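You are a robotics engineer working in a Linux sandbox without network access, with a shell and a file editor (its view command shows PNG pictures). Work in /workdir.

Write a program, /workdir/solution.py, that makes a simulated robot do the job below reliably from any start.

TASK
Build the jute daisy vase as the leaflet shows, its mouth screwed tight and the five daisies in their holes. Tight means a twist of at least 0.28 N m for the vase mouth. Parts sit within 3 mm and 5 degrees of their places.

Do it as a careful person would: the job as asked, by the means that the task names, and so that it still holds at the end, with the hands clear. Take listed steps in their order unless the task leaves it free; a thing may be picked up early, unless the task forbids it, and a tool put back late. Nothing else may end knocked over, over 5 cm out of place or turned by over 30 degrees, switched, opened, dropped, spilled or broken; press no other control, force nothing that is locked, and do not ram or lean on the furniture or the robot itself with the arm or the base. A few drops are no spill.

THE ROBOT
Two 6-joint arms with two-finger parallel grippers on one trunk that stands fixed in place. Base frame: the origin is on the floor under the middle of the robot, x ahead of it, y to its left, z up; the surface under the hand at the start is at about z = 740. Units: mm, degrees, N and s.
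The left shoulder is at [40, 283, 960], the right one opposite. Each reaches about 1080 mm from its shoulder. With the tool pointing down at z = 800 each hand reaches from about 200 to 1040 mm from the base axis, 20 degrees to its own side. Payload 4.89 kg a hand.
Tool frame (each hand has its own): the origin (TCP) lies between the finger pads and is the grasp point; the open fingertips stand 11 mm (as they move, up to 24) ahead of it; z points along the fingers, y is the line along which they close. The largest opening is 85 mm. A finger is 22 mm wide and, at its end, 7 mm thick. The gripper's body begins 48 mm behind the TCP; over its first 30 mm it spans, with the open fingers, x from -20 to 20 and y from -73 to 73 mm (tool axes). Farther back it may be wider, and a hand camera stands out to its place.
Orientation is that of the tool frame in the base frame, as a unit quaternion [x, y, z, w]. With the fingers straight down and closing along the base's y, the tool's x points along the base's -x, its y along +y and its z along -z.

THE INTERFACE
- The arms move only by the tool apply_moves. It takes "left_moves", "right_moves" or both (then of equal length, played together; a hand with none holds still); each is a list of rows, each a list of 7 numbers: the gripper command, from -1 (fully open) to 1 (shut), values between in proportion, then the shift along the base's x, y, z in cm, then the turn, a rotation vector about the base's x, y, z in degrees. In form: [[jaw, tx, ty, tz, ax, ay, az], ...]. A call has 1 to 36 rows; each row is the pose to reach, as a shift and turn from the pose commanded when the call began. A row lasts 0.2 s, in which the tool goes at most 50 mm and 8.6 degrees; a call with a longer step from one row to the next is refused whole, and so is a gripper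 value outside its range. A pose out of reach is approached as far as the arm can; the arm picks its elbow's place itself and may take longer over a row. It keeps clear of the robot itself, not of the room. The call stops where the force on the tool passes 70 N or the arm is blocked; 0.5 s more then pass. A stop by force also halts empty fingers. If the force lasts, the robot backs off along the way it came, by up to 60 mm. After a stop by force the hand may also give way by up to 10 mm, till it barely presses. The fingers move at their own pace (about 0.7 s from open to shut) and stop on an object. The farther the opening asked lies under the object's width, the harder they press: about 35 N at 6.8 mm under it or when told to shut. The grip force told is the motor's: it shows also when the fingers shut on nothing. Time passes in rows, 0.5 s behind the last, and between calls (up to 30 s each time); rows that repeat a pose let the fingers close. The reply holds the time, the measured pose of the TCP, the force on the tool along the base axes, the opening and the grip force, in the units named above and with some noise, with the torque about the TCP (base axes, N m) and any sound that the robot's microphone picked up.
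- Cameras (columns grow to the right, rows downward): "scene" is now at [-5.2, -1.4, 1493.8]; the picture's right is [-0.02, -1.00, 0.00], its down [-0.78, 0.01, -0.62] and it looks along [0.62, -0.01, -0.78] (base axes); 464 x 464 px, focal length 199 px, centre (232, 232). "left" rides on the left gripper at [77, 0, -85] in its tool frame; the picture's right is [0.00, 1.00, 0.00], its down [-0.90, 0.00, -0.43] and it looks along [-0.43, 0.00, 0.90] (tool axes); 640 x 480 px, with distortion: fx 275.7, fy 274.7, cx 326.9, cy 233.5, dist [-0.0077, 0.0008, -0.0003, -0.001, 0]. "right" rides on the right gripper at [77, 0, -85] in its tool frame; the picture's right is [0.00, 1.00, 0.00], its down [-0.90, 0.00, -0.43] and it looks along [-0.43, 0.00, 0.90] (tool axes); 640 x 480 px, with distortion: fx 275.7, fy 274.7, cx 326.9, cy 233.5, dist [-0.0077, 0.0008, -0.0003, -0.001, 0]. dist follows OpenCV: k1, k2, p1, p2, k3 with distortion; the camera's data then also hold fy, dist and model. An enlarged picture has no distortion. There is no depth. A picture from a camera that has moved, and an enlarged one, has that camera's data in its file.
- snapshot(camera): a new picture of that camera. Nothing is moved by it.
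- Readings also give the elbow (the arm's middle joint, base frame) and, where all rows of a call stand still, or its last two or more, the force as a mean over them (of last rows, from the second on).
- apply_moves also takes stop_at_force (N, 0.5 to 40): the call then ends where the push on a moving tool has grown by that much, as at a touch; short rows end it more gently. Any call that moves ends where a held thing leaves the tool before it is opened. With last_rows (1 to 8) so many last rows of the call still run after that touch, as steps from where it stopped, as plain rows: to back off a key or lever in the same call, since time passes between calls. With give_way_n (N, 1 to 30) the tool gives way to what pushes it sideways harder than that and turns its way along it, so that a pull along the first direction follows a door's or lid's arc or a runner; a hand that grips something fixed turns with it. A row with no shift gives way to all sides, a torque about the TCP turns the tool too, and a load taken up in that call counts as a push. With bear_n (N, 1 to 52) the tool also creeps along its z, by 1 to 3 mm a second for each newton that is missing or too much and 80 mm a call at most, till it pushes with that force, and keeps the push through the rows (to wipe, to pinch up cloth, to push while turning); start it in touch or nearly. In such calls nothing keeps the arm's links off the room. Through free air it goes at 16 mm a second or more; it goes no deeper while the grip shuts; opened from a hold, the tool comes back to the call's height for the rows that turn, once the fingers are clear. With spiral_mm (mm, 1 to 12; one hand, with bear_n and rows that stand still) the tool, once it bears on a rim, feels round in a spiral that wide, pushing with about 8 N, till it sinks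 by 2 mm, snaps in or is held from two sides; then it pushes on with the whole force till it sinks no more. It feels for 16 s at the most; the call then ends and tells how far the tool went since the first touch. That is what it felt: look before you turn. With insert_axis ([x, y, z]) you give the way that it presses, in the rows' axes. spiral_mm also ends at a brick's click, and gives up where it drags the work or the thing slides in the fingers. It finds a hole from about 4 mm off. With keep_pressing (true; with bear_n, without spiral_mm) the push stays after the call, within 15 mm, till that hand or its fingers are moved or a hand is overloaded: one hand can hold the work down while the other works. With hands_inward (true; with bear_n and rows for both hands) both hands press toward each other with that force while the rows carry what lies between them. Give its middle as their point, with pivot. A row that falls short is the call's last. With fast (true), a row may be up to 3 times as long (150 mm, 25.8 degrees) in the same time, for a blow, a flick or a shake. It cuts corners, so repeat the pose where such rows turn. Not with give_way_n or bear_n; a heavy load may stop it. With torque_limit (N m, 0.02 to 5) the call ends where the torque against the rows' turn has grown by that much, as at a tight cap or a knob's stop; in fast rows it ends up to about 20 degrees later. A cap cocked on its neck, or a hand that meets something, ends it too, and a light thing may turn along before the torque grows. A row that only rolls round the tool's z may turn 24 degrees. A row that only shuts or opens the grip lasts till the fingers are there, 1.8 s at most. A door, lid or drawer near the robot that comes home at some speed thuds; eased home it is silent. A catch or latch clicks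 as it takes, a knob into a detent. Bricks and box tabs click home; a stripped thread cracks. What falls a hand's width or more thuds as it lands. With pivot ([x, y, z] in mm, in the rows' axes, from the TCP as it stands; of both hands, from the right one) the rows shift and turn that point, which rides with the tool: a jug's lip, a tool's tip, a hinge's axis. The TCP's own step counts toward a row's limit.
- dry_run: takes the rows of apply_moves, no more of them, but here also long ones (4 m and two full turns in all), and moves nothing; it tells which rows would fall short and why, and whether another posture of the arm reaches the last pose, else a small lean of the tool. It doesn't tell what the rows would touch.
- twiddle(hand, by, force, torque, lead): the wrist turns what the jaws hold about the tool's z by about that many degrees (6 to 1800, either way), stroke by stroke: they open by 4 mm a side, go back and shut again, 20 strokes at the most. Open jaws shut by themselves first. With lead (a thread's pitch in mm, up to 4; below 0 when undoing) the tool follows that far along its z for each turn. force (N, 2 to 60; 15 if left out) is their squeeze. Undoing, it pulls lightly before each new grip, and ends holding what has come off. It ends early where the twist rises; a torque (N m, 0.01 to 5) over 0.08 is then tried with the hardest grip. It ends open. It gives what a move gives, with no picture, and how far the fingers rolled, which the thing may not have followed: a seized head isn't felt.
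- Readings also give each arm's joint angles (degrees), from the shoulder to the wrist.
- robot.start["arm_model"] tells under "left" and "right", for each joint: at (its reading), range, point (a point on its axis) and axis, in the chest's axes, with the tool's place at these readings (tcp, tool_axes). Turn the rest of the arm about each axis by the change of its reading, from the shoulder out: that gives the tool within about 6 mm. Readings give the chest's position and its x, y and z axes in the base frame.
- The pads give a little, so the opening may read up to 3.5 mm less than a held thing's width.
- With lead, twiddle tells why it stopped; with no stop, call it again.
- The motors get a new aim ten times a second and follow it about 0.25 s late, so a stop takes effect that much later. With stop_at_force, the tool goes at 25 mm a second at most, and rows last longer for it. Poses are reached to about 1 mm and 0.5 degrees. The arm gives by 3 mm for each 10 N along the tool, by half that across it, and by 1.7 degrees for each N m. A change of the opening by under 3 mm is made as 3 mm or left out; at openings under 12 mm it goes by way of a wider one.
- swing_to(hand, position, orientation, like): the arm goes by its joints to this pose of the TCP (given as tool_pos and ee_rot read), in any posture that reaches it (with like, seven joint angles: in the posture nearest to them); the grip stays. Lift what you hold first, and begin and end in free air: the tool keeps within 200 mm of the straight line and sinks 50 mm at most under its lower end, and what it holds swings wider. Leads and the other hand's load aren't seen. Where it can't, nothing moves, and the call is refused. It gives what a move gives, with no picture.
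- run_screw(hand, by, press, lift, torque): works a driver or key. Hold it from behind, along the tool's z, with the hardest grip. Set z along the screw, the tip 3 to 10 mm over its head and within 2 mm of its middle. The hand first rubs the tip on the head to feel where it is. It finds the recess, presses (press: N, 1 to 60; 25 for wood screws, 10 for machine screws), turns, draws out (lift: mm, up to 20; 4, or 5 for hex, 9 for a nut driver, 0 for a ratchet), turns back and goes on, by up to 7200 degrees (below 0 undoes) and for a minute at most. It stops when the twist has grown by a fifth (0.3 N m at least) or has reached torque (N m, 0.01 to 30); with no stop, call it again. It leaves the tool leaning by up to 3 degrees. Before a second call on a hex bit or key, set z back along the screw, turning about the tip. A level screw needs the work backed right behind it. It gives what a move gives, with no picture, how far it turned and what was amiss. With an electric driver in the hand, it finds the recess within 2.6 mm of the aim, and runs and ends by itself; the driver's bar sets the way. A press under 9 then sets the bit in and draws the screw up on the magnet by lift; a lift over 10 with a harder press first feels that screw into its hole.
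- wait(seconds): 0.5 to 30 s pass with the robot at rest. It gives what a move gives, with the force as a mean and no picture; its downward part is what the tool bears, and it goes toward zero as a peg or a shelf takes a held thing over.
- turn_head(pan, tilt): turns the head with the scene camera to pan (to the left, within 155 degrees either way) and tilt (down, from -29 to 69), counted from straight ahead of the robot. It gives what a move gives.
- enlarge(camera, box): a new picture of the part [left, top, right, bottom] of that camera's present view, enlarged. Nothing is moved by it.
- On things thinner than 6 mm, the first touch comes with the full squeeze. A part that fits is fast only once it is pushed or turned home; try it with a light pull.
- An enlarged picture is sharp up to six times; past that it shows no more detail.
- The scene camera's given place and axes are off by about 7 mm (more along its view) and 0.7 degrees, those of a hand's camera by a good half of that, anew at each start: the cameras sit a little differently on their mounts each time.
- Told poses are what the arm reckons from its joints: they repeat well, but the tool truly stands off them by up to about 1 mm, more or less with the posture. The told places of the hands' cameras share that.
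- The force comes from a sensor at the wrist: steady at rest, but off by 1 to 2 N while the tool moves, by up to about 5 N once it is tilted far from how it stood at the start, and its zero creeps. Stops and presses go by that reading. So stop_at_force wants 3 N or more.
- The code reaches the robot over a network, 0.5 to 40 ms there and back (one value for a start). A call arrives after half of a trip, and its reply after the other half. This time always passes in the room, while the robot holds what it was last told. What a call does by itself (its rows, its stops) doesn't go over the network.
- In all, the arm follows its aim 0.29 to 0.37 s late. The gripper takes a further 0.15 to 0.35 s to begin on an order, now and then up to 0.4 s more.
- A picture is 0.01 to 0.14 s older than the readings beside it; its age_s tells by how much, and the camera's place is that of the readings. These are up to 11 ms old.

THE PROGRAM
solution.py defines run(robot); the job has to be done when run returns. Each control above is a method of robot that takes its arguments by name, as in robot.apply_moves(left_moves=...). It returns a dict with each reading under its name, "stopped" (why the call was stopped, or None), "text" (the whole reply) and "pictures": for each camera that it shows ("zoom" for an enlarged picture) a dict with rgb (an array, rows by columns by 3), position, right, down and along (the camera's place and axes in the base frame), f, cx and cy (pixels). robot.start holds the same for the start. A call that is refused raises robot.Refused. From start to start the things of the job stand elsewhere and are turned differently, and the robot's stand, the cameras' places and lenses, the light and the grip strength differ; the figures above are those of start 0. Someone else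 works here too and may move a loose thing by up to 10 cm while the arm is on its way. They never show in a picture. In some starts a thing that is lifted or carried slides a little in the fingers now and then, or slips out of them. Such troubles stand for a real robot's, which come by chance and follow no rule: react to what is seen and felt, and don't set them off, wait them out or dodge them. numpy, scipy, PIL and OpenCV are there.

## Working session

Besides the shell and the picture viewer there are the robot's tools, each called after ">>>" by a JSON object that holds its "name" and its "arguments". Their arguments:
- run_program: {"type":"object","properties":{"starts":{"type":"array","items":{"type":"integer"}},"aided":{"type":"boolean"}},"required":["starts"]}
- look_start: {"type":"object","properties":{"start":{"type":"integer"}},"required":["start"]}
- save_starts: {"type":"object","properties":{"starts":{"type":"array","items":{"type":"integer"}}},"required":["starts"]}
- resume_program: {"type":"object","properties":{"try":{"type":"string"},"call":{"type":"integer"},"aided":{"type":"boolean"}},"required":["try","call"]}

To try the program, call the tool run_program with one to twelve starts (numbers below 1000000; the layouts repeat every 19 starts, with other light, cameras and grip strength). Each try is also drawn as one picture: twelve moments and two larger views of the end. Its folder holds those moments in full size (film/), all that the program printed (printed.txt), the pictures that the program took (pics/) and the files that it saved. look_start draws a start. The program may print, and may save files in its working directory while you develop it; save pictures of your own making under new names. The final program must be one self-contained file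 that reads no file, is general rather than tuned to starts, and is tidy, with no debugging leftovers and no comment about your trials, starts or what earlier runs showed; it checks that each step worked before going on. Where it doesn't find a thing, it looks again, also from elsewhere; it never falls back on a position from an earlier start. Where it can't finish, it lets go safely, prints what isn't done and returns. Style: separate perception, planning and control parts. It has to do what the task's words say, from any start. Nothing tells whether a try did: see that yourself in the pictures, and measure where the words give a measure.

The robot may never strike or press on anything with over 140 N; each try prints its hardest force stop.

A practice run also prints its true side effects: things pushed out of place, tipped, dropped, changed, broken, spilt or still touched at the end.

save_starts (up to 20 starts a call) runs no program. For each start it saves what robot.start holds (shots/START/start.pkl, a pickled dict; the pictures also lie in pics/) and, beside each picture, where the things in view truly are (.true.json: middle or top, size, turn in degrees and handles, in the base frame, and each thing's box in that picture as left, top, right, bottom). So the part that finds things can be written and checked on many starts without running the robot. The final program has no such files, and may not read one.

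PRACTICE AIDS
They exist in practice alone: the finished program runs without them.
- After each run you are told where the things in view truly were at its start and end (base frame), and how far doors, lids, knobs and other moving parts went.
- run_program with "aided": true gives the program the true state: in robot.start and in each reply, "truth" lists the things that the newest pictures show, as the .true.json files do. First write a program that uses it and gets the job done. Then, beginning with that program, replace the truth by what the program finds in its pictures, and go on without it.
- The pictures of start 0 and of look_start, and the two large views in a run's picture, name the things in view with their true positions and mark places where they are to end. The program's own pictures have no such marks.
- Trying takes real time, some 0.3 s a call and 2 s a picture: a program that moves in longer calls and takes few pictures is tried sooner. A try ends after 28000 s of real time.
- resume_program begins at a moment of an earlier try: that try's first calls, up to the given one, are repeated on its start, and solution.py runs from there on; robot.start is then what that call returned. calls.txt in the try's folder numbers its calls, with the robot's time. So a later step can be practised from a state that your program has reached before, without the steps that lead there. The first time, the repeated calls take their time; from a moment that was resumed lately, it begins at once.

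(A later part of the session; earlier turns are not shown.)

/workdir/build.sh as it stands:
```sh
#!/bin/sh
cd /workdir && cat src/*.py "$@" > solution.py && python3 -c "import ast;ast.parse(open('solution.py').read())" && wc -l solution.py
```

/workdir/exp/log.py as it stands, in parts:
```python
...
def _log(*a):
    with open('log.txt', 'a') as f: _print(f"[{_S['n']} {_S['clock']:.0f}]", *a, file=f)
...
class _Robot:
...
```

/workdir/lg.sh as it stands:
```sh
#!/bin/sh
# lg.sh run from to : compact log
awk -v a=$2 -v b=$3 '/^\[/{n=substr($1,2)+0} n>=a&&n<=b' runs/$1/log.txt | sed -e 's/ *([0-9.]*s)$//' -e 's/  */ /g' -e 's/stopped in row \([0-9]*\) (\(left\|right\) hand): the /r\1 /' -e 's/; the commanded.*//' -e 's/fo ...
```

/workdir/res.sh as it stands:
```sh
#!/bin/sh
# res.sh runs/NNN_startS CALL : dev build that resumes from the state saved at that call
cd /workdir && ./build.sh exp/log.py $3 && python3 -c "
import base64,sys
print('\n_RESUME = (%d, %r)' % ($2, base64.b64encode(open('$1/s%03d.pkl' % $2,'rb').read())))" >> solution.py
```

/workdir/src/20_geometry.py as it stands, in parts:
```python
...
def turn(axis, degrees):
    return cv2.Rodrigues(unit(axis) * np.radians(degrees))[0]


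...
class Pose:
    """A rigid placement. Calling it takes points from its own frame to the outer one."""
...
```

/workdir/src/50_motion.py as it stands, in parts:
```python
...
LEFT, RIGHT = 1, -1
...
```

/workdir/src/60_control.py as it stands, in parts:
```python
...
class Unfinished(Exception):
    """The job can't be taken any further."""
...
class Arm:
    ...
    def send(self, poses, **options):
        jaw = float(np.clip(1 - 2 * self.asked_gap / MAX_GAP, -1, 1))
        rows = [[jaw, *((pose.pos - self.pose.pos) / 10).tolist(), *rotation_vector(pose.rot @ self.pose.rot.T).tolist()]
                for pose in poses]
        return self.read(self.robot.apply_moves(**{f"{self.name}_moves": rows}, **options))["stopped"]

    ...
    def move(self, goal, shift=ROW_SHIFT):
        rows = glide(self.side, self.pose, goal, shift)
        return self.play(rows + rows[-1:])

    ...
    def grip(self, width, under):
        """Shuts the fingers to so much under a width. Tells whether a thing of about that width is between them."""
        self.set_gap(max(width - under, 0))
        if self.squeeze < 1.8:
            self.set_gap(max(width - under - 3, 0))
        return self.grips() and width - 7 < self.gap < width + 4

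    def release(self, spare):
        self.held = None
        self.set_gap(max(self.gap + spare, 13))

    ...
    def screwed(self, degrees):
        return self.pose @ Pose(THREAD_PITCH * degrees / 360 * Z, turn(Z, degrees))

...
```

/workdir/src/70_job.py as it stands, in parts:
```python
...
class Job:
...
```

```bash
cd /workdir; cut -c1-150 runs/018_start1/log.txt
```

```text
[2 408]    stop: the twist at the wrist rose to the torque asked for
[2 408]    >> fingers rolled: 105.0
[3 408] [724.1  55.4 897. ] 21.074842442596278 73.3 [([724.0, 55.0, 850.0], 155.0), ([725.0, 55.0, 875.0], -139.0)]
[6 412]   grip True gap 59.2 of 59.6 squeeze 29.7
[7 414]    stop: stopped in row 9 (left hand): the torque grew by the amount asked; the commanded pose is now the measured one
[7 414]     2.6 [0.   0.01 0.04]
[8 416]     2.9 [-0.02  0.02  0.2 ]
[9 417]     3.6 [0.   0.01 0.28]
[10 418]     4.4 [-0.04 -0.02  0.27]
[11 420]     5.1 [-0.03  0.08  0.24]
[12 424]    stop: stopped in row 12 (left hand): the torque grew by the amount asked; the commanded pose is now the measured one
[12 424]     9.7 [0.02 0.   0.09]
[13 426]     9.7 [-0.06 -0.04  0.55]
[14 427]     9.8 [ 0.11 -0.05  0.81]
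[14 427]   wind_up 0.81
[15 427] borne 0.8097604573432887 [([725.0, 55.0, 850.0], 151.0), ([725.0, 55.0, 874.0], -149.0)]
[16 428]     11.3 [ 0.07  0.01 -0.01]
[17 430]     11.3 [ 0.08  0.04 -0.01]
[18 431]     11.3 [ 0.05 -0.05  0.  ]
[18 431]   grip True gap 59.5 of 59.6 squeeze 32.4
[19 431] regrip [ 0.05 -0.05  0.  ] [([725.0, 55.0, 850.0], 151.0), ([725.0, 55.0, 874.0], -149.0)]
[20 432]     10.9 [-0.09 -0.04 -0.05]
[21 434]     10.4 [ 0.   -0.05 -0.04]
[22 435]     10.0 [-0.03 -0.08 -0.05]
[23 436]     9.6 [ 0.   -0.09 -0.05]
[24 437]     8.8 [-0.07 -0.17 -0.04]
[25 439]     8.5 [-0.03 -0.16 -0.11]
[26 440]     8.3 [-0.01 -0.08 -0.15]
[27 441]     7.6 [-0.03 -0.2  -0.18]
[28 442]     7.1 [-0.04 -0.06 -0.1 ]
[29 444]     6.8 [-0.04 -0.07 -0.2 ]
[30 445]     5.9 [ 0.08 -0.04 -0.13]
[31 446]     5.7 [ 0.02 -0.05 -0.15]
[32 447]     5.2 [ 0.04 -0.01 -0.19]
[33 449]     4.6 [ 0.04 -0.05 -0.22]
[34 449] [([725.0, 55.0, 850.0], 156.0), ([725.0, 55.0, 874.0], -143.0)]
```

```bash
cd /workdir && cat > exp/x3.py <<'E'

STEPS = STEPS[5:6]
def _tighten(s, arm):
    r = arm.robot
    def yaw():
        t = r.snapshot(camera=arm.name)['truth']
        return [(x['centre'], x['yaw']) for x in t if x['name'].startswith(('vase m', 'vase f'))]
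    _log(yaw())
    arm.move(Pose(arm.pose.pos, arm.pose.rot @ turn(Z, -arm.roll - 150)))
    for k in range(4):
        arm.grip(59.6, 10)
        arm.send([arm.screwed(20 * j) for j in range(1, 14)] + [arm.screwed(260)], torque_limit=0.3)
        _log('stroke', arm.roll, arm.pose.pos, arm.torque, arm.force, yaw())
        arm.release(10)
        arm.move(Pose(arm.pose.pos, arm.pose.rot @ turn(Z, -arm.roll - 150)))
    arm.grip(59.6, 10); r0 = arm.roll; undone = 0
    for k in range(70):
        t = abs(arm.torque[2])
        arm.send([arm.screwed(4 if t < 0.1 else 2)] * 3)
        _log(round(arm.roll - r0, 1), arm.torque, arm.force[2], yaw() if k % 6 == 5 else '')
        if abs(arm.torque[2]) > (0.35, 0.7, 9)[undone]:
            undone += 1
            for j in range(7):
                arm.send([arm.screwed(-1)] * 3); _log('   undo', round(arm.roll - r0, 1), arm.torque)
        if undone == 2 and k > 0 and t > 1.0 and abs(arm.torque[2]) < t - 0.1: break
    _log(yaw())
    raise Unfinished('test over')
Job.tighten = _tighten
E
./res.sh runs/013_start1 22 exp/x3.py
```

```text
1892 solution.py
```

>>> {"name": "resume_program", "arguments": {"try": "013_start1", "call": 22, "aided": true}}

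```text
start 1: the program ran to its end; ended at 187 s after 92 calls; force stops 0; side effects: vs mouth is still touched; picture: runs/019_start1/film.png
truly, at the start (base frame, mm): green wound ring middle [641.0, 265.0, 758.0], turned 101.0 degrees; cream wound ring middle [813.0, 134.0, 758.0], turned -165.0 degrees; red wound ring middle [783.0, 366.0, 758.0], turned -129.0 degrees; beige wound ring middle [765.0, 255.0, 758.0], turned -90.0 degrees; purple wound ring middle [742.0, 448.0, 749.0], turned -175.0 degrees; five-hole stem block middle [667.0, -188.0, 762.0], turned -23.0 degrees; short twine daisy middle [636.0, 28.0, 764.0], turned -21.0 degrees; short twine daisy middle [743.0, -91.0, 764.0], turned 175.0 degrees; middling twine daisy middle [843.0, 201.0, 753.0], turned 161.0 degrees; middling twine daisy middle [791.0, -330.0, 749.0], turned 178.0 degrees; tall twine daisy middle [868.0, -72.0, 757.0], turned -132.0 degrees; vase mouth middle [675.0, -60.0, 764.0], turned -90.0 degrees; vase foot middle [725.0, 55.0, 812.0], turned -90.0 degrees; project board middle [725.0, 55.0, 756.0], turned -90.0 degrees
truly, at the end (base frame, mm): green wound ring middle [641.0, 265.0, 758.0], turned 101.0 degrees; cream wound ring middle [813.0, 134.0, 758.0], turned -165.0 degrees; red wound ring middle [783.0, 366.0, 758.0], turned -129.0 degrees; beige wound ring middle [765.0, 255.0, 758.0], turned -90.0 degrees; purple wound ring middle [742.0, 448.0, 749.0], turned -175.0 degrees; five-hole stem block middle [667.0, -188.0, 762.0], turned -23.0 degrees; short twine daisy middle [636.0, 28.0, 764.0], turned -21.0 degrees; short twine daisy middle [743.0, -92.0, 764.0], turned 175.0 degrees; middling twine daisy middle [844.0,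 200.0, 753.0], turned 161.0 degrees; tall twine daisy middle [868.0, -72.0, 757.0], turned -131.0 degrees; vase mouth middle [439.0, -531.0, 1029.0], turned 149.0 degrees; vase foot middle [439.0, -532.0, 966.0], turned 139.0 degrees
[113] Not done: test over.
```

```bash
cd /workdir; ./lg.sh 019_start1 25 200 170
```

```text
[25 36] STEP vase mouth
[25 36] plan_move vase mouth side -1 builds True slant 0 lean 0 w 59.6 cost 0.2
[29 46] refit vase mouth at [674.68 -59.53 764.17] tilt 0.6 score 0.81 err [-0.32 0.47 0.17] tt 0 yaw -90.0 moved 0.7
[29 46] plan_move vase mouth side -1 builds True slant 0 lean 1 w 59.6 cost 0.2
[32 52] feel False left [0.65 -0.39 -0.31] F [-0.2 -0.3 0.6]
[34 55] grip True gap 59.5 of 59.6 squeeze 29.8
[37 59] fit_base right post shift [-0.45 -0.48 0.] score 0.58
[37 59] fit_held vase mouth at [756.96 94.7 903.71] tilt 0.4 score 0.93 err [-0.04 0.7 -0.29] tt 1 yaw -80.0 slid [-0.41 0.12 0.74] turned [0.03 -0.4 0.]
[39 62] feel False left [0.03 -0.07 -0.38] F [-0.2 -0.2 0.5]
[40 63] feel False left [0.1 -0.2 2.12] F [-0.3 -0.4 3.1]
[42 64] [([725.0, 55.0, 884.0], -80.0), ([725.0, 55.0, 812.0], -90.0)]
[45 71] grip True gap 59.2 of 59.6 squeeze 30.8
[47 75] stroke 109.80345681534911 [725.8 56.1 900.9] [0.05 -0.04 0.02] [-0.4 -0.2 0.8] [([726.0, 55.0, 882.0], 20.0), ([725.0, 55.0, 812.0], -91.0)]
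[51 86] grip True gap 60.2 of 59.6 squeeze 30.5
[53 90] stroke 109.9491380097019 [725.9 56.1 898.8] [0.07 -0.16 0.01] [1.6 -1. 0.5] [([726.0, 55.0, 880.0], 120.0), ([725.0, 56.0, 812.0], -91.0)]
[57 101] grip True gap 58.9 of 59.6 squeeze 29.9
[59 104] stroke 110.24567710784999 [725.7 56.5 897.] [0.02 -0.28 -0.01] [0.1 -0.5 3.3] [([726.0, 56.0, 878.0], -140.0), ([725.0, 56.0, 812.0], -91.0)]
[63 116] grip True gap 60.2 of 59.6 squeeze 31.0
[65 120] stroke 110.34947887815503 [726.1 56.1 895.] [0.12 -0.23 0.01] [2.6 2.7 1.8] [([726.0, 55.0, 876.0], -40.0), ([725.0, 55.0, 812.0], -91.0)]
[69 131] grip True gap 59.2 of 59.6 squeeze 30.5
[70 132] 4.2 [0.1 -0.06 0.01] 0.1 
[71 134] 8.0 [-0.07 0.09 0.01] -0.4 
[72 135] 12.0 [0.14 0.17 0.01] -0.4 
[73 136] 15.8 [0.12 0.04 0.06] 0.9 
[74 137] 19.8 [0. -0.03 0.13] 0.6 
[76 139] 21.6 [-0.03 0.03 0.15] 0.9 [([725.0, 56.0, 875.0], -62.0), ([725.0, 55.0, 812.0], -91.0)]
[77 140] 23.5 [-0.02 -0.01 0.17] 0.5 
[78 141] 25.6 [0.11 0.08 0.2] 0.8 
[79 142] 27.8 [0.07 0.06 0.24] 0.6 
[80 144] 29.5 [0.11 0.02 0.26] 0.9 
[81 145] 31.5 [0.03 0.07 0.3] 0.5 
[83 146] 33.4 [0.02 0.04 0.33] 1.0 [([725.0, 56.0, 875.0], -74.0), ([725.0, 56.0, 812.0], -91.0)]
[84 148] 35.5 [-0.05 -0.07 0.37] 0.5 
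[85 149] undo 35.0 [0.02 -0.05 -0.05]
[86 150] undo 34.0 [0.13 -0.12 -0.07]
[87 151] undo 33.3 [0.12 -0.07 -0.22]
[88 153] undo 32.4 [0.03 -0.04 -0.28]
[89 154] undo 31.7 [0.02 -0.02 -0.36]
[90 155] undo 30.8 [0.06 -0.03 -0.31]
[91 156] undo 29.9 [0.08 0. -0.32]
[92 158] 30.7 [0.17 -0.03 0.02] 1.2 
[93 159] 34.4 [-0.03 -0.04 0.36] 0.2 
[94 160] 36.2 [-0.05 0. 0.36] 0.3 
[95 162] 38.4 [0.11 -0.09 0.36] 0.9 
[97 163] 40.3 [0.12 0.1 0.37] 0.3 [([725.0, 56.0, 875.0], -80.0), ([725.0, 56.0, 812.0], -91.0)]
[98 164] 41.2 [0.06 0.01 0.93] 1.0 
[99 165] undo 41.2 [0.04 -0.01 0.55]
[100 167] undo 41.1 [0.05 -0.02 0.03]
[101 168] undo 40.3 [0.11 -0.13 -0.08]
[102 169] undo 39.5 [0.04 -0.02 -0.17]
[103 170] undo 38.5 [0.06 -0.04 -0.31]
[104 172] undo 37.5 [0.1 -0.01 -0.39]
[105 173] undo 36.7 [0.12 -0.01 -0.38]
[106 174] 38.0 [0.12 0.12 0.04] -0.2 
[107 175] 41.2 [0.07 -0.11 0.46] 0.2 
[108 177] 41.9 [0. -0.03 1.13] 0.3 
[109 178] 44.0 [0.09 0.14 1.13] 1.0 
[111 179] 45.2 [0.14 0.05 1.68] 1.2 [([725.0, 56.0, 875.0], -81.0), ([725.0, 56.0, 812.0], -91.0)]
[112 180] 47.6 [0.27 0.16 1.39] 0.1 
[113 180] [([725.0, 56.0, 875.0], -81.0), ([725.0, 55.0, 812.0], -91.0)]
[113 180] PRINT Not done: test over.
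```

```bash
cd /workdir
cat > exp/x2.py <<'E'

def run(robot):
    r = _Robot(robot); r.start = r.wait(seconds=0.5)
    arm = Arm(r, LEFT); arm.asked_gap = arm.gap - 10
    def yaw():
        t = r.snapshot(camera=arm.name)['truth']
        return [(x['centre'], x['yaw'], x['tilt']) for x in t if x['name'].startswith(('vase m', 'vase f'))]
    _log(yaw()); arm.release(10); _log(yaw())
    arm.move(Pose(arm.pose.pos, arm.pose.rot @ turn(Z, -arm.roll - 150)))
    for k in range(4):
        arm.grip(59.6, 10)
        arm.send([arm.screwed(20 * j) for j in range(1, 14)] + [arm.screwed(260)], torque_limit=0.3)
        _log('stroke', arm.roll, arm.pose.pos, arm.torque, arm.force, yaw())
        arm.release(10)
        arm.move(Pose(arm.pose.pos, arm.pose.rot @ turn(Z, -arm.roll - 150)))
    arm.grip(59.6, 10); r0 = arm.roll; undone = 0
    for k in range(70):
        t = abs(arm.torque[2])
        arm.send([arm.screwed(4 if t < 0.1 else 3)] * 3)
        _log(round(arm.roll - r0, 1), arm.torque, arm.force[2], yaw() if k % 6 == 5 else '')
        if abs(arm.torque[2]) > 0.8:
            for j in range(9):
                arm.send([arm.screwed(-1)] * 3); _log('   undo', round(arm.roll - r0, 1), arm.torque)
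            break
    _log(yaw())
E
./build.sh exp/log.py exp/x2.py
```

```text
1889 solution.py
```

>>> {"name": "resume_program", "arguments": {"try": "015_start1", "call": 163, "aided": true}}

```text
start 1: the program ran to its end; ended at 438 s after 80 calls; force stops 0; side effects: vs mouth is still touched; picture: runs/020_start1/film.png
truly, at the start (base frame, mm): green wound ring middle [641.0, 265.0, 758.0], turned 101.0 degrees; cream wound ring middle [813.0, 134.0, 758.0], turned -165.0 degrees; red wound ring middle [783.0, 366.0, 758.0], turned -129.0 degrees; beige wound ring middle [765.0, 255.0, 758.0], turned -90.0 degrees; purple wound ring middle [742.0, 448.0, 749.0], turned -175.0 degrees; five-hole stem block middle [667.0, -188.0, 762.0], turned -23.0 degrees; short twine daisy middle [636.0, 28.0, 764.0], turned -21.0 degrees; short twine daisy middle [743.0, -91.0, 764.0], turned 175.0 degrees; middling twine daisy middle [843.0, 201.0, 753.0], turned 161.0 degrees; middling twine daisy middle [791.0, -330.0, 749.0], turned 178.0 degrees; tall twine daisy middle [868.0, -72.0, 757.0], turned -132.0 degrees; vase mouth middle [675.0, -60.0, 764.0], turned -90.0 degrees; vase foot middle [725.0, 55.0, 812.0], turned -90.0 degrees; project board middle [725.0, 55.0, 756.0], turned -90.0 degrees
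truly, at the end (base frame, mm): green wound ring middle [725.0, 55.0, 776.0], turned 78.0 degrees; cream wound ring middle [725.0, 55.0, 795.0], turned -156.0 degrees; red wound ring middle [724.0, 56.0, 814.0], turned -150.0 degrees; beige wound ring middle [724.0, 56.0, 833.0], turned -116.0 degrees; purple wound ring middle [724.0, 55.0, 851.0], turned -173.0 degrees; five-hole stem block middle [667.0, -188.0, 762.0], turned -23.0 degrees; short twine daisy middle [636.0, 28.0, 764.0], turned -21.0 degrees; short twine daisy middle [743.0, -91.0, 764.0], turned 175.0 degrees; middling twine daisy middle [844.0, 200.0, 753.0], turned 161.0 degrees; middling twine daisy middle [791.0, -330.0, 749.0], turned 178.0 degrees; tall twine daisy middle [868.0, -72.0, 757.0], turned -132.0 degrees; vase mouth middle [724.0, 56.0, 875.0], turned -147.0 degrees; vase foot middle [724.0, 56.0, 813.0], turned -89.0 degrees; project board middle [725.0, 55.0, 756.0], turned -90.0 degrees; vase leaflet middle [1011.0, 99.0, 873.0], turned -88.0 degrees
```

```bash
cd /workdir; ./lg.sh 020_start1 0 200 170
```

```text
[2 313] [([724.0, 56.0, 884.0], -77.0, 0), ([724.0, 56.0, 812.0], -90.0, 0)]
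[4 315] [([724.0, 56.0, 884.0], -77.0, 0), ([724.0, 56.0, 812.0], -90.0, 0)]
[7 322] grip True gap 59.5 of 59.6 squeeze 32.5
[9 326] stroke 109.81830364550905 [725.2 55.7 902.8] [-0.08 -0.26 0.] [-0.1 -1.3 2.8] [([725.0, 56.0, 882.0], 23.0, 0), ([725.0, 56.0, 812.0], -90.0, 0)]
[13 337] grip True gap 59.5 of 59.6 squeeze 32.3
[15 341] stroke 110.13872787283576 [724.5 55.8 900.4] [-0.03 0. 0.04] [0.7 -0.1 1.6] [([724.0, 56.0, 880.0], 123.0, 0), ([724.0, 56.0, 812.0], -90.0, 0)]
[19 352] grip True gap 59.2 of 59.6 squeeze 30.6
[21 356] stroke 110.14145925839888 [725. 55.6 898.3] [-0.09 -0.26 -0.02] [-0.1 -0.8 2.8] [([725.0, 56.0, 878.0], -137.0, 0), ([725.0, 56.0, 812.0], -90.0, 0)]
[25 368] grip True gap 60.2 of 59.6 squeeze 34.1
[27 371] stroke 110.12972787217795 [725.1 55.4 896.1] [0. -0.33 0.05] [-0.4 -0.8 2.5] [([725.0, 56.0, 875.0], -37.0, 0), ([725.0, 56.0, 812.0], -91.0, 0)]
[31 383] grip True gap 58.9 of 59.6 squeeze 29.8
[32 384] 4.1 [-0.01 -0.01 0.03] 0.0 
[33 385] 7.9 [0.01 0.02 0.03] 0.3 
[34 386] 11.9 [-0.05 -0.02 0.03] 0.4 
[35 388] 16.0 [0. 0. 0.03] 0.5 
[36 389] 19.6 [0.05 -0.03 0.03] 0.6 
[38 390] 23.7 [0.22 -0.03 0.03] 1.1 [([725.0, 56.0, 875.0], -61.0, 0), ([725.0, 56.0, 812.0], -91.0, 0)]
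[39 392] 27.9 [0.24 -0.01 0.03] 0.9 
[40 393] 32.0 [0.33 -0.03 0.05] 0.6 
[41 394] 35.9 [0.27 -0.08 0.05] 0.8 
[42 395] 39.6 [0.29 -0.02 0.06] 0.5 
[43 397] 44.1 [0.15 0.01 0.06] 0.0 
[45 398] 48.0 [0.28 -0.02 0.05] 0.4 [([725.0, 56.0, 875.0], -85.0, 0), ([725.0, 56.0, 812.0], -91.0, 0)]
[46 399] 51.8 [0.21 -0.02 0.08] 0.4 
[47 400] 55.7 [0.24 -0.1 0.15] 0.4 
[48 402] 58.8 [0.21 0.03 0.09] 0.3 
[49 403] 62.8 [0.3 0.03 0.1] 0.7 
[50 404] 65.7 [0.29 0. 0.12] 1.0 
[52 406] 68.6 [0.19 0. 0.14] 0.7 [([725.0, 56.0, 875.0], -106.0, 0), ([725.0, 56.0, 812.0], -91.0, 0)]
[53 407] 72.0 [0.33 0.05 0.09] 0.5 
[54 408] 75.8 [0.41 0.01 0.11] 0.4 
[55 409] 78.6 [0.16 -0.03 0.19] 1.2 
[56 410] 81.8 [0.25 0.04 0.16] 0.6 
[57 412] 84.8 [0.37 -0.04 0.24] 0.4 
[59 413] 87.2 [0.41 0.08 0.27] 0.4 [([725.0, 56.0, 875.0], -125.0, 0), ([725.0, 56.0, 812.0], -91.0, 0)]
[60 414] 90.6 [0.4 -0.09 0.2] 0.4 
[61 416] 93.6 [0.35 -0.02 0.16] 0.4 
[62 417] 96.7 [0.16 -0.13 0.26] 0.4 
[63 418] 100.0 [0.36 0.11 0.01] 2.4 
[64 419] 103.7 [0.22 -0.07 0.25] 1.7 
[66 421] 106.2 [0.38 -0.05 0.28] 0.3 [([724.0, 56.0, 875.0], -143.0, 1), ([725.0, 56.0, 812.0], -91.0, 1)]
[67 423] 109.9 [0.19 0.02 0.02] 0.3 
[68 424] 112.9 [0.38 -0.04 0.72] 0.1 
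[69 425] 116.7 [0.34 -0.08 0.1] 0.3 
[70 427] 117.4 [0.3 -0.03 1.44] 0.1 
[71 428] undo 117.3 [0.24 -0.08 0.92]
[72 429] undo 117.3 [0.23 -0.02 0.61]
[73 430] undo 117.1 [0.32 -0.03 0.08]
[74 432] undo 116.2 [0.1 0.01 0.]
[75 433] undo 115.3 [0.11 -0.08 -0.04]
[76 434] undo 114.5 [0.2 0.04 -0.06]
[77 436] undo 113.1 [0.21 0. -0.06]
[78 437] undo 112.2 [0.19 -0.02 -0.06]
[79 438] undo 111.2 [0. 0.01 -0.03]
[80 438] [([724.0, 56.0, 875.0], -147.0, 1), ([724.0, 56.0, 813.0], -89.0, 1)]
```

View /workdir/start0/pics/000_scene.png

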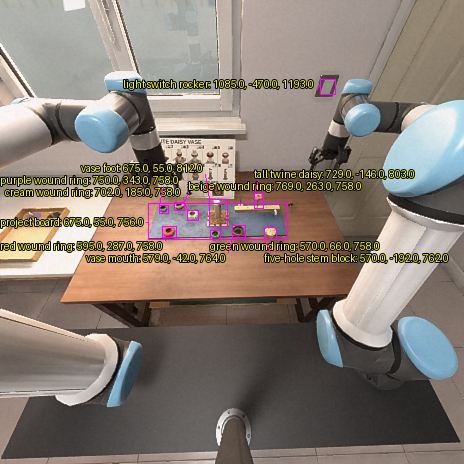

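```bash
cd /workdir && ls runs/011_start1/pics | head; ls runs/020_start1/film; cat start0/pics/000_scene.json | head -30
```

```text
000_left.json
000_left.png
000_right.json
000_right.png
000_scene.json
000_scene.png
003_zoom.json
003_zoom.png
004_zoom.json
004_zoom.png
00_0s.png
01_18s.png
02_60s.png
03_77s.png
04_96s.png
05_130s.png
06_172s.png
07_216s.png
08_254s.png
09_306s.png
10_385s.png
11_438s.png
{"position": [-5.2, -1.4, 1493.8], "right": [-0.0172, -0.9999, 0.0], "down": [-0.7817, 0.0135, -0.6235], "along": [0.6234, -0.0107, -0.7818], "f": 199.4, "cx": 232.0, "cy": 232.0, "age_s": 0.034}
```

```bash
cd /workdir && ls && wc -l src/*.py exp/*.py && cat build.sh res.sh lg.sh
```

```text
build.sh
d.py
dev.py
exp
fix.pkl
lg.sh
lst.py
m1.png
m2.png
m3.png
mont.py
pics
res.sh
runs
shots
solution.py
src
start0
t_b.py
t_cal.py
t_cal2.py
t_col.py
t_det.py
t_det2.py
t_det3.py
t_dim.py
t_dim2.py
t_e.py
t_fit.py
t_fix.py
t_h.py
t_ortho.py
t_plan.py
t_plan2.py
tools.py
    16 src/10_head.py
    88 src/20_geometry.py
   166 src/22_kit.py
    36 src/24_world.py
   139 src/30_views.py
   145 src/32_edges.py
    65 src/34_fixtures.py
   226 src/36_parts.py
    76 src/38_close.py
   143 src/50_motion.py
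   195 src/52_grasps.py
   142 src/60_control.py
   330 src/70_job.py
    65 exp/base.py
     2 exp/ctl0.py
    26 exp/e1.py
    32 exp/e2.py
    26 exp/e3.py
    16 exp/e4.py
    97 exp/log.py
    16 exp/x1.py
    25 exp/x2.py
    28 exp/x3.py
  2100 total
#!/bin/sh
cd /workdir && cat src/*.py "$@" > solution.py && python3 -c "import ast;ast.parse(open('solution.py').read())" && wc -l solution.py
#!/bin/sh
# res.sh runs/NNN_startS CALL : dev build that resumes from the state saved at that call
cd /workdir && ./build.sh exp/log.py $3 && python3 -c "
import base64,sys
print('\n_RESUME = (%d, %r)' % ($2, base64.b64encode(open('$1/s%03d.pkl' % $2,'rb').read())))" >> solution.py
#!/bin/sh
# lg.sh run from to : compact log
awk -v a=$2 -v b=$3 '/^\[/{n=substr($1,2)+0} n>=a&&n<=b' runs/$1/log.txt | sed -e 's/ *([0-9.]*s)$//' -e 's/  */ /g' -e 's/stopped in row \([0-9]*\) (\(left\|right\) hand): the /r\1 /' -e 's/; the commanded.*//' -e 's/force on the tool changed by as much as was asked/force/' -e 's/true tilt/tt/' -e 's/\[ /[/g' -e 's/ \]/]/g' | cut -c1-${4:-210}
```

```bash
cd /workdir && cat src/10_head.py src/20_geometry.py src/22_kit.py src/24_world.py
```

```text
"""Builds the jute daisy vase: five rings, the screwed mouth, the stem block and five daisies.

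Parts of this file: kit and geometry, perception, planning, control, and the job itself.
Lengths are in mm and angles in degrees; poses are in the base frame unless said otherwise.
"""
from copy import copy
from dataclasses import dataclass, field, replace
from functools import lru_cache
from itertools import combinations, product

import cv2
import numpy as np
from scipy import ndimage
from scipy.optimize import least_squares
from scipy.spatial.transform import Rotation

# ======================================================================================
# Geometry
# ======================================================================================

X, Y, Z = np.eye(3)


def unit(v):
    v = np.asarray(v, float)
    return v / np.linalg.norm(v, axis=-1, keepdims=True)


def norm(v):
    return np.linalg.norm(v, axis=-1)


def angle_between(a, b):
    return np.degrees(np.arccos(np.clip(np.sum(unit(a) * unit(b), -1), -1, 1)))


def signed_angle(a, b, axis):
    return np.degrees(np.arctan2(np.cross(a, b) @ axis, a @ b - (a @ axis) * (b @ axis)))


def heading(degrees):
    return np.array([np.cos(np.radians(degrees)), np.sin(np.radians(degrees)), 0.0])


def turn(axis, degrees):
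    return cv2.Rodrigues(unit(axis) * np.radians(degrees))[0]


def turn_onto(a, b):
    """The least rotation that takes direction a to direction b."""
    axis = np.cross(a, b)
    return turn(axis, angle_between(a, b)) if norm(axis) > 1e-9 else np.eye(3)


def rotation_vector(rot):
    return np.degrees(Rotation.from_matrix(rot).as_rotvec())


def frame(z, x=None):
    """Axes with the given z, and with x as near to the given one as can be."""
    z = unit(z)
    x = np.asarray(x, float) if x is not None else X if abs(z[0]) < 0.8 else Y
    x = unit(x - z * (x @ z))
    return np.column_stack([x, np.cross(z, x), z])


def at_height(point, z):
    return np.array([point[0], point[1], z])


class Pose:
    """A rigid placement. Calling it takes points from its own frame to the outer one."""

    def __init__(self, pos=(0, 0, 0), rot=np.eye(3)):
        self.pos, self.rot = np.array(pos, float), np.array(rot, float)

    def __call__(self, points):
        return np.asarray(points, float) @ self.rot.T + self.pos

    def __matmul__(self, other):
        return Pose(self(other.pos), self.rot @ other.rot)

    def local(self, points):
        return (np.asarray(points, float) - self.pos) @ self.rot

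    def inverse(self):
        return Pose(-self.pos @ self.rot, self.rot.T)

    def shifted(self, by):
        return Pose(self.pos + by, self.rot)

    def turned(self, rot, about):
        return Pose(about + rot @ (self.pos - about), rot @ self.rot)

    @property
    def axis(self):
        return self.rot[:, 2]


def small_pose(v):
    """A pose from three shifts and three turns."""
    return Pose(v[:3], cv2.Rodrigues(np.radians(np.asarray(v[3:6], float)))[0])


@dataclass(frozen=True)
class Cylinder:
    """A cylinder along z, in the frame of the thing that it belongs to."""
    low: float
    high: float
    radius: float
    bevel: float = 0.0
    x: float = 0.0
    y: float = 0.0

    def distance(self, p):
        out = np.hypot(p[..., 0] - self.x, p[..., 1] - self.y) - self.radius
        return corner_distance(np.stack([out, np.maximum(self.low - p[..., 2], p[..., 2] - self.high)], -1))

    def surface(self, spacing=6.0):
        heights = np.linspace(self.low, self.high, int((self.high - self.low) / spacing) + 2)
        around = np.linspace(0, 360, max(4, int(2 * np.pi * self.radius / spacing)), endpoint=False)
        return np.array([self.radius * heading(a) + [self.x, self.y, z] for a in around for z in heights])


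@dataclass(frozen=True)
class Box:
    """A box along the axes of the thing that it belongs to, between two corners."""
    low: tuple
    high: tuple

    def distance(self, p):
        return corner_distance(np.maximum(np.subtract(self.low, p), np.subtract(p, self.high)))

    def surface(self, spacing=np.inf):
        """Points along the twelve edges."""
        ticks = [np.linspace(a, b, int((b - a) / spacing) + 2) for a, b in zip(self.low, self.high)]
        points = np.array(list(product(*ticks)))
        return points[np.sum((points == self.low) | (points == self.high), 1) >= 2]


def corner_distance(beyond):
    return norm(np.maximum(beyond, 0)) + np.minimum(beyond.max(-1), 0)


# ======================================================================================
# The kit and the robot's hand
# ======================================================================================

TABLE_Z = 740.0
BOARD_Z = TABLE_Z + 9


@dataclass(frozen=True)
class Kind:
    """A kind of part. Its z points up once it is built in; the first body is the one to grip."""
    name: str
    shape: str
    tint: tuple          # log red/green, log blue/green and log brightness, against the board's
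    bodies: tuple
    bores: tuple = ()

    @property
    def radius(self):
        return self.bodies[0].radius

    @property
    def pinch(self):
        """How far under its width the fingers are to shut. A ring gives, and has to stay round."""
        return 4.3 if self.shape == "ring" else 10.0

    @property
    def top(self):
        return max(body.high for body in self.bodies)

    @property
    def bottom(self):
        return min(body.low for body in self.bodies)


def ring(name, diameter, tint):
    return Kind(f"{name} ring", "ring", tint, (Cylinder(-9.5, 9.5, diameter / 2, 2.3),), (Cylinder(-9.5, 9.5, 14.65),))


def daisy(name, diameter, length, tint):
    return Kind(f"{name} daisy", "daisy", tint,
                (Cylinder(-4.5, 4.5, diameter / 2, 0.7), Cylinder(4.5 - length, -4.5, 2.3)))


HOLE_DEPTH = 20.0
HOLES = {"middle": (0, 0), "far": (19.2, 0), "near": (-19.2, 0), "left": (0, 19.2), "right": (0, -19.2)}
RINGS = (ring("green", 47, (-0.05, -0.56, 0.03)), ring("cream", 55, (0.23, -0.25, 0.60)),
         ring("red", 59, (0.98, -0.25, -0.13)), ring("beige", 52, (0.34, -0.39, 0.32)),
         ring("purple", 43, (0.32, 0.09, 0.24)))
MOUTH = Kind("vase mouth", "mouth", (0.41, -0.44, 0.04), (Cylinder(-3, 15, 29.8, 1.0), Cylinder(-15, -3, 20)),
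             (Cylinder(1, 15, 26.05), Cylinder(-15, 1, 14.6)))
BLOCK = Kind("stem block", "block", (0.30, -0.45, 0.52), (Cylinder(-13, 13, 25.15),),
             tuple(Cylinder(13 - HOLE_DEPTH, 13, 2.83, 0, *at) for at in HOLES.values()))
SHORT = daisy("short red", 29, 57, (1.02, -0.24, -0.40))
MIDDLING = daisy("middling white", 29, 79, (0.22, -0.21, 0.30))
TALL = daisy("tall pink", 42, 103, (0.64, -0.08, 0.00))
POST = Kind("post", "post", (0.17, -0.22, 0.74), (Cylinder(-15, -2.5, 13.5), Cylinder(-2.5, 0, 11)))
ROUND_KINDS = (*RINGS, MOUTH, BLOCK)
DAISY_KINDS = (SHORT, MIDDLING, TALL)
THREAD_LENGTH, THREAD_PITCH = 9.0, 3.0

# The board's frame lies in the middle of its top, the leaflet's in the middle of its lower edge.
BOARD = Box((-110, -330, -9), (110, 330, 0))
NEST = Box((-53, -53, 0), (53, 53, 16))
RACK = Box((43, -313, 0), (65, -87, 24))
RACK_HOLES = [(54, -200 + 48 * k) for k in range(-2, 3)]
RACK_HOLE_DEPTH = 22.0
POST_HEIGHT = 126.0
LEAFLET = Box((0, -210, 0), (100, 210, 282))
LEAFLET_LEAN = 20.0
WALL_BEHIND_LEAFLET = 140.0


@dataclass(eq=False)
class Part:
    kind: Kind
    pose: Pose
    score: float = 0.0

    def distance(self, points):
        local = self.pose.local(points)
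        return np.min([body.distance(local) for body in self.kind.bodies], 0)

    def hulls(self, grow=0.0):
        return [self.pose(Cylinder(b.low - grow, b.high + grow, b.radius + grow).surface()) for b in self.kind.bodies]


@dataclass(frozen=True)
class Step:
    """One part of the leaflet: what it is put on, and where it then sits in that thing's frame."""
    kind: Kind
    base: Kind
    places: tuple


def daisy_step(kind, *holes):
    return Step(kind, BLOCK, tuple((*HOLES[hole], BLOCK.bores[0].low - kind.bottom) for hole in holes))


STEPS = (*(Step(kind, POST, ((0, 0, -101 + 19 * k),)) for k, kind in enumerate(RINGS)),
         Step(MOUTH, POST, ((0, 0, THREAD_LENGTH),)), Step(BLOCK, MOUTH, ((0, 0, 14),)),
         *[daisy_step(SHORT, "left", "right")] * 2, *[daisy_step(MIDDLING, "far", "near")] * 2,
         daisy_step(TALL, "middle"))


MAX_GAP = 85.0


def tip_ahead(gap):
    """How far the fingertips stand ahead of the TCP at this opening."""
    return np.sqrt(57.15 ** 2 - (gap / 2 - 4.9) ** 2) - 32.0


def finger_boxes(gap):
    """The two fingers in the tool frame, from their tips back."""
    y, z = gap / 2, tip_ahead(gap)
    steps = ((11, 7, 0, 6), (11, 13, 6, 28), (14, 22, 28, 40), (19, 32, 40, 62))
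    return [Box((-x, min(s * y, s * (y + thick)), z - back), (x, max(s * y, s * (y + thick)), z - front))
            for x, thick, front, back in steps for s in (1, -1)]


HAND_BOXES = (Box((-20, -24, -70), (20, 24, -48)), Box((-20, -68, -90), (20, 68, -55)),
              Box((-37, -37, -160), (37, 37, -90)), Box((-54, -16, -122), (-31, 16, -80)),
              Box((64, -23, -116), (98, 23, -81)))


@dataclass(eq=False)
class World:
    """What the robot knows of the table: the fixtures, the loose parts and the parts built in."""
    board: Pose
    post: Part
    leaflet: Pose = None
    loose: list = field(default_factory=list)
    built: list = field(default_factory=list)

    def base_of(self, step):
        return next(part for part in [self.post, *self.built] if part.kind is step.base)

    def vase_top(self):
        return max(part.pose.pos[2] + part.kind.top for part in [self.post, *self.built])

    def fixture_distances(self, points):
        local = self.board.local(points)
        distances = [np.minimum(points[..., 2] - TABLE_Z, BOARD.distance(local)), NEST.distance(local),
                     RACK.distance(local), Cylinder(-POST_HEIGHT, 0, 14).distance(self.post.pose.local(points))]
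        if self.leaflet is not None:
            face = self.leaflet @ Pose(rot=turn(Y, LEAFLET_LEAN))
            distances += [LEAFLET.distance(face.local(points)), WALL_BEHIND_LEAFLET - self.leaflet.local(points)[..., 0]]
        return distances

    def distances(self, points, without=()):
        """How far the points are from each thing; parts that are far from all of them are left out."""
        flat = points.reshape(-1, 3)
        around = Box(flat.min(0, initial=np.inf), flat.max(0, initial=-np.inf))
        near = [part for part in self.loose + self.built if part not in without
                and around.distance(part.pose.pos) < 30 + max(part.kind.radius + 5, -part.kind.bottom)]
        return np.array(self.fixture_distances(points) + [part.distance(points) for part in near])

    def distance(self, points, without=()):
        return self.distances(points, without).min(0)
```

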